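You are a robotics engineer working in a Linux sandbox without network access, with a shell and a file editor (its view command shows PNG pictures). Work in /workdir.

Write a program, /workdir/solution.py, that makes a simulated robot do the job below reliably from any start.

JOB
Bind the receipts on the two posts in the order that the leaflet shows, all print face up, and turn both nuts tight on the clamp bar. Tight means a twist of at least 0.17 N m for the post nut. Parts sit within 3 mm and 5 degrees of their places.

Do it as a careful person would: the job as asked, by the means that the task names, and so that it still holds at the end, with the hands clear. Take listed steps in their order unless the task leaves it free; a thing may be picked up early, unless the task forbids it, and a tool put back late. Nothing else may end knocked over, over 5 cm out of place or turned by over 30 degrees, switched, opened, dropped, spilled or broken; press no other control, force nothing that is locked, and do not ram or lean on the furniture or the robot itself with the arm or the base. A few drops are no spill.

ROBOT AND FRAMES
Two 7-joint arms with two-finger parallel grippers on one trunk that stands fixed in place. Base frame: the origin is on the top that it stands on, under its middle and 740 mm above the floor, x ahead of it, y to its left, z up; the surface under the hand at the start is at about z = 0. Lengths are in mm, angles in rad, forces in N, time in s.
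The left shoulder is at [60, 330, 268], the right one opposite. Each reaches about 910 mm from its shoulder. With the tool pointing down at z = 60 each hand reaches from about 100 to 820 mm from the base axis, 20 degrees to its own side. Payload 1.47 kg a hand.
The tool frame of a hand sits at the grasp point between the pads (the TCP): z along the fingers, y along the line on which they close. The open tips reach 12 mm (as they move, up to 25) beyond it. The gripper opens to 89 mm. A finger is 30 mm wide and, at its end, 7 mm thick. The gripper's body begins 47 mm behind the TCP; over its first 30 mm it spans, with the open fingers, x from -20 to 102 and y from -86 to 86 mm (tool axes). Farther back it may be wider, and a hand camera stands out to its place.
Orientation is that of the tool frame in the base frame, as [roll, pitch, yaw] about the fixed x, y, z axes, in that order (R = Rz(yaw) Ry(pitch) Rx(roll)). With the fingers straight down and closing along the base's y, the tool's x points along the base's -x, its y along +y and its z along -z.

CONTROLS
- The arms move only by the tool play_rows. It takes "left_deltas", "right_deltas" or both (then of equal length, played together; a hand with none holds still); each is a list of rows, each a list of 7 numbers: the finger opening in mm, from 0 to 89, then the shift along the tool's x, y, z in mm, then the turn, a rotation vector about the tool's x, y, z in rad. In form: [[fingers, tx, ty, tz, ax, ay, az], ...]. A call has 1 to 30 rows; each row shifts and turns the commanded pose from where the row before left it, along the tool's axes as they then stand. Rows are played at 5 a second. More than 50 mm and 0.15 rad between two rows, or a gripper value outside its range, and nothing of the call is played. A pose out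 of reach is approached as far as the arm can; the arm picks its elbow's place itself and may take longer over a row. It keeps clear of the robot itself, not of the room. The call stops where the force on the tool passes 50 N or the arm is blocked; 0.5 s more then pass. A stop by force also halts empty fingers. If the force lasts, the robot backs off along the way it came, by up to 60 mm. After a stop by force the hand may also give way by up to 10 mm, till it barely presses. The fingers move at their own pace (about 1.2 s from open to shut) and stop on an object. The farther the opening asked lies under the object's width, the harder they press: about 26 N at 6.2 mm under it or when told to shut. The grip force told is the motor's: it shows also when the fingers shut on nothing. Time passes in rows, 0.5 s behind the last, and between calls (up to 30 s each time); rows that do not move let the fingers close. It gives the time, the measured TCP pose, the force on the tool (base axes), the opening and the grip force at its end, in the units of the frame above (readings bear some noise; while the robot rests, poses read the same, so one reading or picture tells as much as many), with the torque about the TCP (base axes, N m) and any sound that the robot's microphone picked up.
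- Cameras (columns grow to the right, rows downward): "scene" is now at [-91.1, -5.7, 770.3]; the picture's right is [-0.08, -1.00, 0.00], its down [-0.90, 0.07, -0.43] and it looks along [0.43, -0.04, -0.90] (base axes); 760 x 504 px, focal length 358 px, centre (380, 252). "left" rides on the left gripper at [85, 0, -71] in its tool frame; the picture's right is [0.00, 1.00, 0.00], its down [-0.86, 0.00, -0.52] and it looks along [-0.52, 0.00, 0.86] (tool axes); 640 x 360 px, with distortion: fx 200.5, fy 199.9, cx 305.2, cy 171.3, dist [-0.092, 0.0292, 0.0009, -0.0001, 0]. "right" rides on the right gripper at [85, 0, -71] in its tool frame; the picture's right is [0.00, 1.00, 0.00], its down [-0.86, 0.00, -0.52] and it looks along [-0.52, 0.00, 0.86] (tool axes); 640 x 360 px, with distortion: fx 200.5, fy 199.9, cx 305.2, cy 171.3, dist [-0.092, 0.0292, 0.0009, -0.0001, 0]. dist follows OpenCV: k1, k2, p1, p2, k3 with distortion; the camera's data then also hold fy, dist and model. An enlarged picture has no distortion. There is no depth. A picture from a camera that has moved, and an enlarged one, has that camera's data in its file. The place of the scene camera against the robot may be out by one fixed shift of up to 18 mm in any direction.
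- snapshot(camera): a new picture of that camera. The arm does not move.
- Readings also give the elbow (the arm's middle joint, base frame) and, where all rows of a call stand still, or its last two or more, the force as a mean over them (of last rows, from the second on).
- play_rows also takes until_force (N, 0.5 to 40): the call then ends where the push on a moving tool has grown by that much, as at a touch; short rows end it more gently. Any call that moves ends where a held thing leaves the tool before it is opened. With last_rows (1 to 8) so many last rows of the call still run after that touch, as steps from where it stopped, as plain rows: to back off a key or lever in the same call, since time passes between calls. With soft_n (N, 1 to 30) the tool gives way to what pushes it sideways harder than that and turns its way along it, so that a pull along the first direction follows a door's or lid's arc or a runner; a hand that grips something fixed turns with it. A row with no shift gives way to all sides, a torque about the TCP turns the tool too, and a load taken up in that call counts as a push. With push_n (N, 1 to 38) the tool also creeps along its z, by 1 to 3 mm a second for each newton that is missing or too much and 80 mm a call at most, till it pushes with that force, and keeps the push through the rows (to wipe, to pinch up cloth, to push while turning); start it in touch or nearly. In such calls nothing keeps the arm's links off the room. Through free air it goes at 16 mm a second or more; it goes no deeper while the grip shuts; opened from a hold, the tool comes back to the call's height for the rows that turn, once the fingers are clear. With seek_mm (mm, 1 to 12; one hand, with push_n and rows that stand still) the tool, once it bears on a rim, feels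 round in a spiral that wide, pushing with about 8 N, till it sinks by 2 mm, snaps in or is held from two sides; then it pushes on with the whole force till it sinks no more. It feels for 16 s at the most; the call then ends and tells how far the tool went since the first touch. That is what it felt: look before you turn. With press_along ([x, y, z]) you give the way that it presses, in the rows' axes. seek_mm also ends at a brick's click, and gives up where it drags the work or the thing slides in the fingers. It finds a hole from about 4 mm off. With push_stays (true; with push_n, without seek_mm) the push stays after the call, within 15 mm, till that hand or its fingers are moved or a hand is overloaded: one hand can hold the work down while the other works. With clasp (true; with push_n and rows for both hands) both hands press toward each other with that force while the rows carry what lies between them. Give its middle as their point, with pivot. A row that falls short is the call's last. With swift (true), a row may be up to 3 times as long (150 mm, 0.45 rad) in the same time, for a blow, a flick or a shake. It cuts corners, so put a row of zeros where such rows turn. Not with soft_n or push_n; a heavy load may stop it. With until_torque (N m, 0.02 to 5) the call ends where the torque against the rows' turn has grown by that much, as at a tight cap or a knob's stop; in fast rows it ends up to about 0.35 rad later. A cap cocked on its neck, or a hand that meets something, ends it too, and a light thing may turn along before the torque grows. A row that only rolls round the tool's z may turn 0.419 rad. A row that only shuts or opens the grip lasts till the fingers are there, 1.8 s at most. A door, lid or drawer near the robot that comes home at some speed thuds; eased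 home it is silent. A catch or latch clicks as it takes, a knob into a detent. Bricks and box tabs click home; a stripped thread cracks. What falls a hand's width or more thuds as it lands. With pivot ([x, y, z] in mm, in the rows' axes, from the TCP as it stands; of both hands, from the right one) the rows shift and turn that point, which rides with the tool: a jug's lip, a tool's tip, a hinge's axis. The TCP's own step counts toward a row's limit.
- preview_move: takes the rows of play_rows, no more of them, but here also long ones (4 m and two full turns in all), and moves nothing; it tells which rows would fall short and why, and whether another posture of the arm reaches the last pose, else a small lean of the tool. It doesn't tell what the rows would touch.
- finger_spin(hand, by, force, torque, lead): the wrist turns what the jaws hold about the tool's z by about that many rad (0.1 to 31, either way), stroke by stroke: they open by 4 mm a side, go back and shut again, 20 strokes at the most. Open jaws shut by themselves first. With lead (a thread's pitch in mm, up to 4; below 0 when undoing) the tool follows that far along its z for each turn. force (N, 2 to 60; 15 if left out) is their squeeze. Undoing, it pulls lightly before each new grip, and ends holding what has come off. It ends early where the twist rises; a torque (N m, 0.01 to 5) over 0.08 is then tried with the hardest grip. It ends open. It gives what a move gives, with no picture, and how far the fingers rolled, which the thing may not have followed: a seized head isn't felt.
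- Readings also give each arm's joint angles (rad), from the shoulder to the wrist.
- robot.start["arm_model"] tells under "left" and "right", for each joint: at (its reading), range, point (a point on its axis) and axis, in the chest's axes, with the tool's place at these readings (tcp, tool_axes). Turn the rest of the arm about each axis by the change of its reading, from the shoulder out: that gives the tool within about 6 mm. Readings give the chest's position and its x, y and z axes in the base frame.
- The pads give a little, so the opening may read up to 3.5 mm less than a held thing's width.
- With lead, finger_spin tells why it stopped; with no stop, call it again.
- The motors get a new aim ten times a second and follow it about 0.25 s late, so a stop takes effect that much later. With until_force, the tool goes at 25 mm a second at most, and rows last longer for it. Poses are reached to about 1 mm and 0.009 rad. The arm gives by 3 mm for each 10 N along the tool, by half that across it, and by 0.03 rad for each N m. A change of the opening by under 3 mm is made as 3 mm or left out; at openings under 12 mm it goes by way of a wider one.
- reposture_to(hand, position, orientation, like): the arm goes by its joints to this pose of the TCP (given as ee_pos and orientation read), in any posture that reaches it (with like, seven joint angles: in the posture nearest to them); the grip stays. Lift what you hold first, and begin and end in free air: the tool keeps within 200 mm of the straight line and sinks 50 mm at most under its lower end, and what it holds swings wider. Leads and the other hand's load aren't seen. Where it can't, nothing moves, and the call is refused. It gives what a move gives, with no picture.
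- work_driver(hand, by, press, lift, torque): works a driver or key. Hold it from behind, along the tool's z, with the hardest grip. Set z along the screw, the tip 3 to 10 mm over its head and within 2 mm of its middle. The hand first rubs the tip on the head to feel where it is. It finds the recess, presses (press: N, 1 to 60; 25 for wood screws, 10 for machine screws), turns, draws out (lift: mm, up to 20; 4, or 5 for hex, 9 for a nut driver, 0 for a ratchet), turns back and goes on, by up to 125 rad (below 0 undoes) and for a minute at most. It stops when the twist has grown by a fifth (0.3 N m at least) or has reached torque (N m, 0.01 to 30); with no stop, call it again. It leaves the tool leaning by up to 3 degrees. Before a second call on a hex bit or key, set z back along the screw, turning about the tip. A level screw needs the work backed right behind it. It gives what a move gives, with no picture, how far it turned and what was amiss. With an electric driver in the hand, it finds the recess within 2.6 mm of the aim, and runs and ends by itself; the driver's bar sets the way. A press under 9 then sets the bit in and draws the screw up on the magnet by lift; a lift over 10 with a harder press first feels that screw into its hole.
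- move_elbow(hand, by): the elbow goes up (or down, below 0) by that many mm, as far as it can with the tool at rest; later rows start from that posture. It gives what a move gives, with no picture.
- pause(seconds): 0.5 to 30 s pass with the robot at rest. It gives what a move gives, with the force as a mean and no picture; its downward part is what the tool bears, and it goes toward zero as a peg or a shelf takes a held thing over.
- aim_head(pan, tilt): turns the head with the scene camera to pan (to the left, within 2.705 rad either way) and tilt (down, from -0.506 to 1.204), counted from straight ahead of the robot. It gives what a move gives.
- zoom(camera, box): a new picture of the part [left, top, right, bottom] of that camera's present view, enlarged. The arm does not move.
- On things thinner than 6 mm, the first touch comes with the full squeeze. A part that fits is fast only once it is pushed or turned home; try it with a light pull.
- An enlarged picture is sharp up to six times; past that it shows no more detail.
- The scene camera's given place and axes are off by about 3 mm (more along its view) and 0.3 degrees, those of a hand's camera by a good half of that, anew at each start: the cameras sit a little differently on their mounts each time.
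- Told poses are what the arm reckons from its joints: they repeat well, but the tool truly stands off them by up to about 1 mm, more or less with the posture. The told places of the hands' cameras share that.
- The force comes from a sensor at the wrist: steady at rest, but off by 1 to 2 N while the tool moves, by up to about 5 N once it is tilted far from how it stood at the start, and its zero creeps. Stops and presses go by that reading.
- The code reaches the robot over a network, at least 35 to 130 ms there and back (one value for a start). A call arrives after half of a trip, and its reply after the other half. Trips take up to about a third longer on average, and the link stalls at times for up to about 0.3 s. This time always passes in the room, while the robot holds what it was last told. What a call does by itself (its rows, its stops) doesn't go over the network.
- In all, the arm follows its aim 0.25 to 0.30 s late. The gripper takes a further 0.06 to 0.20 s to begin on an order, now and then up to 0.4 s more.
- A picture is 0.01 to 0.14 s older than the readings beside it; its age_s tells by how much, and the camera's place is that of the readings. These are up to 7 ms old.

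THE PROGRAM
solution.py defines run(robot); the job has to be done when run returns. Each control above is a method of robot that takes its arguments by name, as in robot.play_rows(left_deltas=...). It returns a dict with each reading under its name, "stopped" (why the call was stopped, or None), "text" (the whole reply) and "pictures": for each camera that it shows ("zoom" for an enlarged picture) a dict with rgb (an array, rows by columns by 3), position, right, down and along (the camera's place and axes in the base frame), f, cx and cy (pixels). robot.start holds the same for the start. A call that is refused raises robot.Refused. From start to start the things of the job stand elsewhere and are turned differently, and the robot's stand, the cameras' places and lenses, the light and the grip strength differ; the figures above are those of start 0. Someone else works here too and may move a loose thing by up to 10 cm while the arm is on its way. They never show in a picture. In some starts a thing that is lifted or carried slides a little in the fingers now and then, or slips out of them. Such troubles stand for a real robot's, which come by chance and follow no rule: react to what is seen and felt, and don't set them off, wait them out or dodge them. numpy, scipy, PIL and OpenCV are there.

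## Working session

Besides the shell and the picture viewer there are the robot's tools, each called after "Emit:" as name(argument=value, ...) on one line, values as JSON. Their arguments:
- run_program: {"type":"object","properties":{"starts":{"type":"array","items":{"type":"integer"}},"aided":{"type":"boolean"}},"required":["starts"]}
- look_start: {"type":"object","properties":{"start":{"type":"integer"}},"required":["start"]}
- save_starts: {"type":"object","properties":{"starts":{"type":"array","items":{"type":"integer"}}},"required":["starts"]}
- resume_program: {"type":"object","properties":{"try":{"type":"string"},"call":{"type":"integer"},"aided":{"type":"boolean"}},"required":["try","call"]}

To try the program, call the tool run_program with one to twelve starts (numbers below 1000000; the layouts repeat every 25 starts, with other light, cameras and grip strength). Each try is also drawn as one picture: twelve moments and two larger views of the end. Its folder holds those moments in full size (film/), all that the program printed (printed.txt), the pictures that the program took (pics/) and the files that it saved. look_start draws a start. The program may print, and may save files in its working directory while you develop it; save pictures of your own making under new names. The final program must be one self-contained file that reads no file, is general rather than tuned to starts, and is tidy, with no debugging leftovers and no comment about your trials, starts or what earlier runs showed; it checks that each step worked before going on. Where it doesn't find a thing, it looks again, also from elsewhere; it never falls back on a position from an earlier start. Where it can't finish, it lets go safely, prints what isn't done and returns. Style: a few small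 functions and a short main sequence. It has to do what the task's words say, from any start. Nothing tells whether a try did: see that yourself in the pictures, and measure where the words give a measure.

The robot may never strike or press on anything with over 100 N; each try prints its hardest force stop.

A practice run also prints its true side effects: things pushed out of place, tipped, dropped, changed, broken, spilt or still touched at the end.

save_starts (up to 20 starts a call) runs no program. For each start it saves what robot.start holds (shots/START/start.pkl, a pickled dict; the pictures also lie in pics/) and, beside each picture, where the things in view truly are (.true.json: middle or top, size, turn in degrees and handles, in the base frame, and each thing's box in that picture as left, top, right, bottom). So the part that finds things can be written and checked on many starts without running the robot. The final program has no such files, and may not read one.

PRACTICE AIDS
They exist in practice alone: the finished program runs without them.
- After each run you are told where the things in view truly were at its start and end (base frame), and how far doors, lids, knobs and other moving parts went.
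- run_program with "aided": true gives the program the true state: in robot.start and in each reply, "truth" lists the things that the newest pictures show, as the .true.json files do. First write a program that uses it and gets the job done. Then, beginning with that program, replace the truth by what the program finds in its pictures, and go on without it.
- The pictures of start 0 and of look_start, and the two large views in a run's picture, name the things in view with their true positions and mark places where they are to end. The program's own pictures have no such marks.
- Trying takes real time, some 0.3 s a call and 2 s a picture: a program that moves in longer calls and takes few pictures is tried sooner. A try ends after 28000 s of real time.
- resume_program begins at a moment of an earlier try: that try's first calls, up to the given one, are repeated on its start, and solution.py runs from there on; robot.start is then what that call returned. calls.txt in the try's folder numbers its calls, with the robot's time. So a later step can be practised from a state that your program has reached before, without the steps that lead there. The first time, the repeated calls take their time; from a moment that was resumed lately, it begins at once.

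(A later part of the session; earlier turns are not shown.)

```bash
cd /workdir && ls && wc -l src/*.py && cat src/a_head.py src/b_see.py
```

```text
build.py
dev
mont.py
pics
runs
shots
solution.py
src
src_v1
start0
view
   90 src/a_head.py
  248 src/b_see.py
  198 src/c_move.py
  543 src/d_job.py
   61 src/z_debug.py
 1140 total
"""Binds the receipts: wads, dividers, cover and clamp bar go onto the posts, then both nuts are turned tight.

Lengths are in mm, angles in rad. A pose is a 4x4 matrix in the base frame. A part's frame lies in the middle
of its top face, x along its length, y toward its holes, z out of its print.
"""
import contextlib
import itertools
from dataclasses import dataclass, field, replace

import cv2
import numpy as np
from scipy.spatial.transform import Rotation


@dataclass(frozen=True)
class Part:
    name: str
    size: tuple           # length, width, thickness
    colour: tuple         # log red/green, log blue/green and log brightness, each against the wood of the top
    holes: tuple = ()     # x, y, radius
    label: tuple = ()     # left, bottom, right, top
    tab: float = None     # y of a divider's tab
    shade: float = 0.35   # how far the log brightness may stray
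    rounding: float = 0   # radius of its edges
    load: tuple = field(default=(), compare=False)    # blocks that stand on it and hide its edges


def punched(y):
    return (-40, y, 3.25), (40, y, 3.25)


def wad(name, colour):
    return Part(name + " wad", WAD_SIZE, colour, punched(15.5))


def divider(name, colour, tab):
    return Part(name + " divider", (130, 55, 1.5), colour, punched(15.5), tab=tab, shade=0.5)


WAD_SIZE = (130, 55, 12)
NAVY = (-0.37, 0.57, -0.62)
BACK = Part("binder back", (156, 70, 9), NAVY, label=(-66.1, 5.8, 54.1, 25.2), rounding=2.3)
COVER = Part("cover", (134, 57, 3), NAVY, punched(15.5), label=(-38, -21, 38, -1))
BAR = Part("clamp bar", (120, 18, 9), (-0.22, 0.34, 0.35), punched(0), shade=0.7)
BAR_ON_EDGE = replace(BAR, size=(120, 9, 18), holes=())
NUT = Part("nut", (25, 25, 16), (-0.2, 0.31, -0.85), ((0, 0, 2.85),), shade=0.5)
FINGERS = Part("fingers", (30, 104, 0), NUT.colour, shade=1)
LEAFLET_ORDER = (
    wad("white", (-0.2, 0.28, 0.5)), divider("red", (0.79, 0.26, -0.31), -20.6),
    wad("yellow", (-0.15, -0.22, 0.36)), divider("green", (-0.93, -0.2, -0.37), -6.9),
    wad("pink", (0.11, 0.38, 0.3)), divider("orange", (0.4, -0.4, -0.05), 6.9),
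    wad("blue", (-0.44, 0.5, 0.3)), divider("purple", (0.2, 0.99, -0.12), 20.6),
    COVER, BAR)
POSTS = np.array([[-46, 15.5, 78], [34, 15.5, 78]])   # their tips, in the frame of the back


# ---------------------------------------------------------------- poses

def pose(position=(0, 0, 0), turn=(0, 0, 0)):
    matrix = np.eye(4)
    matrix[:3, :3] = Rotation.from_rotvec(turn).as_matrix()
    matrix[:3, 3] = position
    return matrix


def level(x, y, z, yaw=0.0):
    return pose((x, y, z), (0, 0, yaw))


def apply(matrix, points):
    return np.asarray(points, float) @ matrix[:3, :3].T + matrix[:3, 3]


def turn_of(matrix):
    return Rotation.from_matrix(matrix[:3, :3]).as_rotvec()


def yaw_of(matrix):
    return np.arctan2(matrix[1, 0], matrix[0, 0])


def tilt_of(matrix):
    return np.arccos(min(1.0, abs(matrix[2, 2])))


def wrap(angle):
    return (angle + np.pi) % (2 * np.pi) - np.pi


inv = np.linalg.inv


# ---------------------------------------------------------------- seeing

GOOD = 0.5      # share of a part's edges that has to be found
TRIED = []  #D


def project(picture, points):
    rays = points - picture["position"]
    depth = np.maximum(rays @ picture["along"], 1.0)
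    return np.stack([picture["f"] * (rays @ picture["right"]) / depth + picture["cx"] - 0.5,
                     picture["f"] * (rays @ picture["down"]) / depth + picture["cy"] - 0.5], -1)


def sample(image, pixels):
    """Colours at these pixels; NaN outside the picture."""
    return cv2.remap(image, pixels.astype(np.float32), None, cv2.INTER_LINEAR, borderValue=(np.nan,) * 3)


def tint(rgb):
    red, green, blue = np.moveaxis(np.log(rgb + 4.0), -1, 0)
    return np.stack([red - green, blue - green, (red + green + blue) / 3], -1)


def wood_tint(picture):
    """The tint of the wooden top, which stands for the camera's colour cast and exposure."""
    tints = tint(picture["rgb"][::3, ::3]).reshape(-1, 3)
    wooden = (np.abs(tints[:, :2] - (0.18, -0.31)) < 0.17).all(1)
    return np.median(tints[wooden], 0) if wooden.sum() > 200 else np.array([0.18, -0.31, 4.45])


def likeness(picture, rgb, part):
    """How well each colour suits the part, from 0 to 1. Vivid colours and black shift most with the light."""
    off = tint(rgb) - picture["wood"] - part.colour
    slack = 0.075 + 0.16 * np.hypot(part.colour[0] + 0.19, part.colour[1] - 0.31) + 0.04 * (part == NUT)
    far = (off[..., 0] ** 2 + off[..., 1] ** 2) / slack ** 2 + ((off[..., 2] + 0.1) / (1.4 * part.shade)) ** 2
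    return np.nan_to_num(1 / (1 + (far / 2) ** 2))


def box_corners(left, bottom, right, top):
    return np.array([[left, bottom], [right, bottom], [right, top], [left, top]], float)


def circle(x, y, radius, count):
    angles = np.arange(count) * 2 * np.pi / count
    return np.c_[x + radius * np.cos(angles), y + radius * np.sin(angles)]


def outline(part, margin=0):
    x, y = np.array(part.size[:2]) / 2 + margin
    if part == NUT:
        return circle(0, 0, x, 32)
    corners = box_corners(-x, -y, x, y)
    if part.tab is None:
        return corners
    return np.insert(corners, 2, box_corners(x, part.tab - 6.9, x + 14, part.tab + 6.9), axis=0)


def space_round(part, place, margin):
    """Points that span the part and a margin round it."""
    rim = outline(part, margin)
    return apply(place, np.c_[rim, np.zeros(len(rim))])


def line(start, end, spacing):
    """Rows of point and tangent along a straight edge."""
    start, way = np.array(start, float), np.subtract(end, start)
    length = np.linalg.norm(way)
    count = max(1, int(length / spacing)) if length > 0.5 else 0
    return np.array([[*(start + way * (i + 0.5) / count), *way / length] for i in range(count)]).reshape(-1, 6)


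def contour(corners, eye, top=0, foot=0):
    """The edges of a counterclockwise polygon at the height top, but at foot where the eye sees its wall."""
    edges = []
    for start, end in zip(corners, np.roll(corners, -1, 0)):
        z = foot if (eye[:2] - start) @ (end[1] - start[1], start[0] - end[0]) > 0 else top
        edges.append(line((*start, z), (*end, z), 3.5))
    return np.vstack(edges)


def grazed(edges, eye, radius):
    """Moves edges from the core of a rounded shape out to where the eye's rays graze it."""
    outward = np.cross(edges[:, 3:], eye - edges[:, :3])
    return np.c_[edges[:, :3] + radius * outward / np.linalg.norm(outward, axis=1, keepdims=True), edges[:, 3:]]


def finger_edges():
    """The outline of the wide open fingers as their camera sees it, in the tool frame."""
    spans = np.array([[(15, 52.1, -4), (15, 52.1, 9)], [(13.3, 50, 12.2), (13.3, 47.4, 12.2)],
                      [(8, 44.4, 10.2), (-12, 44.4, 10.2)], [(-14.3, 44.4, 8), (-14.3, 44.4, -20)]])
    return np.vstack([line(*ends, 0.8) for ends in (*spans, *spans[:, ::-1] * (1, -1, 1))])


def visible_edges(part, eye):
    """The part's edges as the eye sees them: rows of point, tangent and group (0 outline, 1 holes or posts, 2 label)."""
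    if part == FINGERS:
        return np.pad(finger_edges(), ((0, 0), (0, 1)))
    thickness, radius = part.size[2], part.rounding
    wall = 0 if part in (BAR, BAR_ON_EDGE, NUT) else thickness      # their walls mirror what lies round them
    groups = [(0, grazed(contour(outline(part, -radius), eye, -radius, radius - wall), eye, radius))]
    groups += [(1, contour(circle(*hole, 16)[::-1], eye, 0, -thickness * (thickness < 4))) for hole in part.holes]
    if part.label:
        groups.append((2, contour(box_corners(*part.label), eye)))
    if part == BACK:
        threads = [(tip - (0, 0, 15), tip - (0, 0, 2.5)) for tip in POSTS]
        groups += [(1, grazed(line(*ends[::way], 1), eye, 2.5)) for ends in threads for way in (1, -1)]
    return np.vstack([np.c_[edges, np.full(len(edges), group)] for group, edges in groups])


def as_block(part, place):
    """A block is a pose with the low and the high corner of a box."""
    rim = outline(part, 1)
    return place, (*rim.min(0), -part.size[2] - 0.5), (*rim.max(0), 0.3)


def moved(by, blocks):
    return tuple((by @ place, low, high) for place, low, high in blocks)


def hidden(points, eye, blocks):
    """Which points lie behind any of the blocks."""
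    mask = np.zeros(len(points), bool)
    for place, low, high in blocks:
        start = apply(inv(place), eye)
        rays = apply(inv(place), points) - start + 1e-9
        crossings = np.sort([(np.array(low) - start) / rays, (np.array(high) - start) / rays], 0)
        enter, leave = crossings[0].max(1), crossings[1].min(1)
        mask |= (enter < leave) & (enter < 1) & (leave > 0)
    return mask


def edges_in_view(picture, part, place, blocks):
    edges = visible_edges(part, apply(inv(place), picture["position"]))
    points = apply(place, edges[:, :3])
    pixels = project(picture, points)
    framed = ((pixels > 8) & (pixels + 8 < picture["rgb"].shape[1::-1])).all(1)
    return edges[framed & ~hidden(points, picture["position"], [*blocks, *moved(place, part.load)])]


def edge_offsets(picture, part, place, edges, reach):
    """For each edge point: how far off (px) the picture's edge lies, within about reach mm, and how clear it is."""
    rims = np.c_[edges[:, :2], np.where(edges[:, 2] == -WAD_SIZE[2], 0, edges[:, 2])]
    pixels, along, rims = (project(picture, apply(place, p)) for p in (edges[:, :3], edges[:, :3] + edges[:, 3:6], rims))
    along = (along - pixels) / (np.linalg.norm(along - pixels, axis=1, keepdims=True) + 1e-9)
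    outward = along[:, ::-1] * (-1, 1)
    span = max(1.5, reach * picture["f"] / np.linalg.norm(place[:3, 3] - picture["position"]))
    steps = np.arange(-int(1.5 * span) - 5, int(1.5 * span) + 5.1, 0.5)
    across = pixels[:, None] + steps[:, None] * outward[:, None]
    colours = np.mean([sample(picture["smooth"], across + shift * along[:, None]) for shift in (-1, 0, 1)], 0)
    change = np.nan_to_num(np.linalg.norm(colours[:, 8:-4] - colours[:, 4:-8], axis=2))
    steps, to_rim = steps[6:-6], ((rims - pixels) * outward).sum(1, keepdims=True)
    steps = np.where(abs(steps - to_rim) < abs(steps), steps - to_rim, steps)     # a wall shows by its rim or its foot
    own = likeness(picture, colours, part)
    border = np.where(edges[:, 6:] == 0, 0.15 + own[:, 1:-11] * (1.2 - own[:, 11:-1]), 1)
    peaks = (change >= np.roll(change, 1, 1)) & (change >= np.roll(change, -1, 1))
    merit = (peaks * np.sqrt(change) * border * np.exp(-0.5 * (steps / span) ** 2))[:, 1:-1]
    best, rows = merit.argmax(1) + 1, np.arange(len(edges))
    before, at, after = (change[rows, best + i] for i in (-1, 0, 1))
    offsets = steps[rows, best] + 0.25 * (before - after) / np.minimum(before - 2 * at + after, -1e-6)
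    return outward, offsets, np.clip((at - 4) / 8, 0, 1) * (merit.max(1) > 0), span


def fit(picture, part, guess, slack, blocks=()):
    """Refines a pose until the part's edges lie on the picture's. slack: how far its height (mm) and tilt may be off.

    Returns the pose and, for each group of edges in view, the share that was found; the outline comes first.
    """
    place = guess
    prior = np.diag(1 / np.array([30, 30, slack[0], slack[1], slack[1], 0.5]))
    for reach in (7, 5, 3.5, 2.5, 2.5, 1.5, 1.5, 1, 0.7, 0.7):
        edges = edges_in_view(picture, part, place, blocks)
        if len(edges) < 25:
            return place, [0.0]
        outward, offsets, clarity, span = edge_offsets(picture, part, place, edges, reach)
        pixels = project(picture, apply(place, edges[:, :3]))
        slopes = np.stack([((project(picture, apply(place @ pose(d[:3], d[3:]), edges[:, :3])) - pixels)
                            * outward).sum(1) for d in np.eye(6) * 1e-3], 1) * 1e3
        drift = inv(guess) @ place
        drift, step = np.r_[drift[:3, 3], turn_of(drift)], np.zeros(6)
        for scale in (span, span / 2, span / 3, span / 4):
            weights = clarity / (1 + ((offsets - slopes @ step) / scale) ** 2) ** 2 / scale ** 2 / 4
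            step = np.linalg.solve(slopes.T * weights @ slopes + prior ** 2,
                                   slopes.T @ (weights * offsets) - prior ** 2 @ drift)
        place = place @ pose(step[:3], step[3:])
    found = clarity * (np.abs(offsets - slopes @ step) < 0.7 * span)
    return place, [found[edges[:, 6] == group].mean() for group in np.unique(edges[:, 6])]


def patches(picture, part, plane, extent, count):
    """Poses in the plane, within extent (x, y) of its origin, of the patches most like the part in colour and shape."""
    cell = 2.0
    length, width, thickness = part.size
    xs, ys = (np.arange(-half - length / 2, half + length / 2, cell) for half in extent)
    grid = np.stack([*np.meshgrid(xs, ys), np.full((len(ys), len(xs)), -thickness / 2)], -1)
    like = likeness(picture, sample(picture["smooth"], project(picture, apply(plane, grid))), part).astype(np.float32)
    u, v = np.meshgrid(*[np.arange(-int(length / 3) - 4, int(length / 3) + 5) * cell] * 2)
    angles = [0] if part == NUT else np.radians(np.arange(-88, 90, 4))
    scores = []
    for angle in angles:
        x, y = u * np.cos(angle) + v * np.sin(angle), v * np.cos(angle) - u * np.sin(angle)
        out = np.hypot(x, y) - length / 2 if part == NUT else np.maximum(abs(x) - length / 2, abs(y) - width / 2)
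        rim, ring = (out < 0) & (out > -14), (out > 2) & (out < 10)
        scores.append(cv2.filter2D(like, -1, rim / rim.sum() - 0.8 * ring / ring.sum(), borderType=cv2.BORDER_CONSTANT))
    score, turn = np.max(scores, 0), np.argmax(scores, 0)
    for _ in range(count):
        at = np.unravel_index(score.argmax(), score.shape)
        if score[at] < 0.25:
            return
        yield plane @ level(*grid[at][:2], 0, angles[turn[at]])
        score[np.linalg.norm(grid - grid[at], axis=2) < max(width / 2, 25)] = 0


def coloured(picture, part, place, blocks):
    """Whether the rim of the part's top has its colour, as far as it is in view."""
    corners = outline(replace(part, tab=None), -3)
    points = apply(place, contour(corners, np.zeros(3))[:, :3])
    points = points[~hidden(points, picture["position"], [*blocks, *moved(place, part.load)])]
    return len(points) > 0 and likeness(picture, sample(picture["smooth"], project(picture, points[None])), part).mean() > 0.25


def detect(picture, part, plane, extent, blocks):
    """The part's pose at or near the plane's origin, or None. A freer fit has to be clearly better to be believed."""
    slacks = ((0.3, 0.003), (10, 0.003)) if part == NUT else ((10, 0.003), (10, 0.15))
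    turns = (0,) if part in (NUT, BAR, BAR_ON_EDGE) else (0, np.pi)
    guesses = [patch @ level(0, 0, 0, turn) for patch in patches(picture, part, plane, extent, 2) for turn in turns]
    best, least = None, GOOD
    for guess, (rank, slack) in itertools.product(guesses + [plane], enumerate(slacks)):
        place, shares = fit(picture, part, guess, slack, blocks)
        TRIED.append((min(shares), place))  #D
        another = part == NUT and abs(place[2, 3] - plane[2, 3]) > 30
        if min(shares) - 0.08 * rank > least and not another and coloured(picture, part, place, blocks):
            best, least = place, min(shares) - 0.08 * rank
    return best


def develop(picture, wood):
    return dict(picture, wood=wood, smooth=cv2.GaussianBlur(picture["rgb"].astype(np.float32), (0, 0), 0.7))


def box_round(lens, points):
    """The box, in a camera's whole picture, that takes in these points."""
    flat = (project(lens, points) - (lens["cx"], lens["cy"])) / lens["f"]
    square, (k1, k2, *_) = np.minimum((flat ** 2).sum(1, keepdims=True), 3), lens.get("dist", (0, 0))
    pixels = flat * (1 + k1 * square + k2 * square ** 2) * lens["f"] + (lens["cx"], lens["cy"])
    size = np.array(lens["rgb"].shape[1::-1])
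    return np.r_[np.clip(pixels.min(0) - 8, 0, size - 60), np.clip(pixels.max(0) + 8, 60, size)].astype(int).tolist()
```

```bash
cd /workdir && cat src/c_move.py
```

```text
# ---------------------------------------------------------------- moving

DOWN = pose(turn=(np.pi, 0, 0))     # turns a level frame into a tool frame with the fingers down
PARKED = [-0.3, -0.96, -0.39, 2.5, -0.32, 1.56, -0.53]
ERR = []  #D
TRAVEL = 150                        # height of the TCP at which a held part clears the posts and the cartons


class Setback(Exception):
    """A step did not work out; it may when it is begun anew."""


class NotFound(Setback):
    pass


class OutOfReach(Setback):
    pass


def fingertip(opening):
    """How far the fingertips reach beyond the TCP."""
    return np.interp(opening, [0, 25, 40, 55, 62, 70, 89], [24.8, 25.2, 24, 22, 20.7, 18.7, 12.2])


def raised(place, by):
    return level(0, 0, by) @ place


def at_height(place, z):
    return raised(place, z - place[2, 3])


def drawn_back(tool, by):
    return tool @ pose((0, 0, -by))


def hover(tool):
    return drawn_back(tool, (TRAVEL - tool[2, 3]) / -tool[2, 2])


def rows_along(start, goals, opening, step, turn_step):
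    rows = []
    for goal in goals:
        shift, turn = goal[:3, 3] - start[:3, 3], turn_of(inv(start) @ goal)
        count = int(max(np.linalg.norm(shift) / step, np.linalg.norm(turn) / turn_step)) + 1
        for i in range(count):
            axes = (start @ pose(turn=turn * i / count))[:3, :3]
            rows.append([float(value) for value in (opening, *shift @ axes / count, *turn / count)])
        start = goal
    return rows


class Arm:
    """One arm with its camera. tool is its measured pose, aim the commanded one, from which the rows go on."""

    def __init__(self, robot, name):
        self.robot, self.name, self.side = robot, name, 1 if name == "left" else -1
        self.base = np.array([60, 330 * self.side])
        self.opening, self.parked = 89, False
        self.read(robot.start)
        self.aim = self.tool
        self.lens, self.lens_tool = robot.start["pictures"][name], self.tool
        self.eye, self.wood = apply(inv(self.tool), self.lens["position"]), wood_tint(self.lens)

    def read(self, reply):
        turn = Rotation.from_euler("xyz", reply[self.name + "_orientation"]).as_rotvec()
        self.tool = pose(reply[self.name + "_ee_pos"], turn)
        self.width, self.torque = reply[self.name + "_grip_width"], reply[self.name + "_wrist_torque"][2]
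        self.wrist = -self.side * reply[self.name + "_joint angles"][6]     # grows as the tool rolls clockwise

    def play(self, rows, **limits):
        """Tells whether the rows were played to their end."""
        reply = self.robot.play_rows(**{self.name + "_deltas": rows}, **limits)
        self.read(reply)
        done = not reply["stopped"] and "out of reach" not in reply["text"]
        tell(self, reply, done)  #D
        if not done or "push_n" in limits:
            self.aim = self.tool
        return done

    def rest(self, count=1):
        return [[self.opening] + [0] * 6] * count

    def move(self, *goals, step=45, **limits):
        """Moves straight from goal to goal. Tells whether it got to the last."""
        rows = rows_along(self.aim, goals, self.opening, step, 0.14) + self.rest()
        self.aim, self.parked = goals[-1], False
        return all(self.play(rows[first:first + 30], **limits) for first in range(0, len(rows), 30))

    def sink(self, goal):
        """Goes straight down until it touches. The first legs are short, and each makes up for the play in the joints."""
        top, trim = self.aim[2, 3], np.zeros(2)
        for z in [*np.arange(top - 4, max(top - 38, goal[2, 3] + 2), -4), goal[2, 3]]:
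            trim += 0.6 * (self.aim[:2, 3] - trim - self.tool[:2, 3])
            touched = not self.move(level(*trim, 0) @ at_height(goal, z), step=5, until_force=4)
            ERR.append(np.linalg.norm(self.tool[:2, 3] - goal[:2, 3]))  #D
            if touched:
                break
        note("sink", np.array(ERR)); del ERR[:]  #D

    def roll(self, by, **limits):
        count = int(abs(by) / 0.4) + 1
        self.aim = self.aim @ pose(turn=(0, 0, by))
        return self.play([[self.opening, 0, 0, 0, 0, 0, by / count]] * count + self.rest(2), **limits)

    def grip(self, opening):
        self.opening = float(min(opening, 89))
        self.play(self.rest())

    def holds(self, part):
        return abs(self.width - part.size[1]) < 2.5

    def lift(self):
        if self.aim[2, 3] < TRAVEL - 1:
            self.move(at_height(self.aim, TRAVEL), step=25)

    def park(self):
        """Swings the arm out of the way of the other one and of the head's view."""
        if not self.parked:
            goal = level(200, 520 * self.side, 300) @ DOWN
            self.lift()
            self.move(*self.route(self.aim, goal))
            with contextlib.suppress(self.robot.Refused):
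                self.read(self.robot.reposture_to(hand=self.name, position=goal[:3, 3].tolist(),
                                                  orientation=[np.pi, 0, 0], like=PARKED))
                self.aim = goal
            self.parked = True

    def bearing(self, place):
        x, y = place[:2, 3] - self.base
        return np.arctan2(y, x)

    def twist(self, place):
        """How far the wrist is wound at this tool pose."""
        return wrap(yaw_of(place) - self.bearing(place))

    def route(self, start, goal):
        """Waypoints that keep off the arm's own base and turn the wrist the way it is free to."""
        yaws = [self.bearing(end) + self.twist(end) for end in (start, goal)]
        leans = [turn_of(level(0, 0, 0, -yaw) @ end @ DOWN) for yaw, end in zip(yaws, (start, goal))]
        nearest = min(300, *(np.linalg.norm(end[:2, 3] - self.base) + 40 for end in (start, goal)))
        points = []
        for share in (0.25, 0.5, 0.75):
            position, yaw, lean = (a + (b - a) * share for a, b in ((start[:3, 3], goal[:3, 3]), yaws, leans))
            out = position[:2] - self.base
            out *= max(1, nearest / np.linalg.norm(out))
            points.append(level(*(self.base + out), position[2], yaw) @ pose(turn=lean) @ DOWN)
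        return points + [goal]

    def reaches(self, path):
        """Whether the hand can travel to the path's first pose and go on along it."""
        rows = rows_along(self.aim, self.route(self.aim, path[0]) + path[1:], self.opening, 1000, 4)
        try:
            return "every row is in reach" in self.robot.preview_move(**{self.name + "_deltas": rows})["text"]
        except self.robot.Refused:
            return False

    def travel(self, goal):
        if not self.move(*self.route(self.aim, goal)):
            raise Setback("the %s hand was stopped on its way" % self.name)
        off = inv(goal) @ self.tool
        if np.linalg.norm(off[:3, 3]) > 1.5 or np.linalg.norm(turn_of(off)) > 0.012:
            note("resync", off)  #D
            self.aim = self.tool

    def look(self, points):
        """An enlarged picture of the space round these points."""
        box = box_round(self.lens, apply(self.lens_tool @ inv(self.tool), points))
        picture = self.robot.zoom(camera=self.name, box=box)["pictures"]["zoom"]
        return develop(dict(picture, position=apply(self.tool, self.eye)), self.wood)

    def blocks(self):
        """The gripper, as boxes that hide things from its camera."""
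        half, tip = self.width / 2, fingertip(self.width)
        boxes = [((-45, -65, -200), (45, 65, -46))]
        for side in (-1, 1):
            for x, outer, low in ((16, half + 12, tip + 1), (19, half + 44, tip - 36)):
                boxes.append(((-x, min(side * half, side * outer), -50), (x, max(side * half, side * outer), low)))
        return [(self.tool, low, high) for low, high in boxes]


class Head:
    """The scene camera, aimed at the middle of the top."""

    def __init__(self, robot):
        self.robot = robot
        robot.aim_head(pan=-0.15, tilt=1.15)
        self.lens = robot.snapshot(camera="scene")["pictures"]["scene"]
        self.wood = wood_tint(self.lens)

    def look(self, points):
        return develop(self.robot.zoom(camera="scene", box=box_round(self.lens, points))["pictures"]["zoom"], self.wood)

    def blocks(self):
        return []
```

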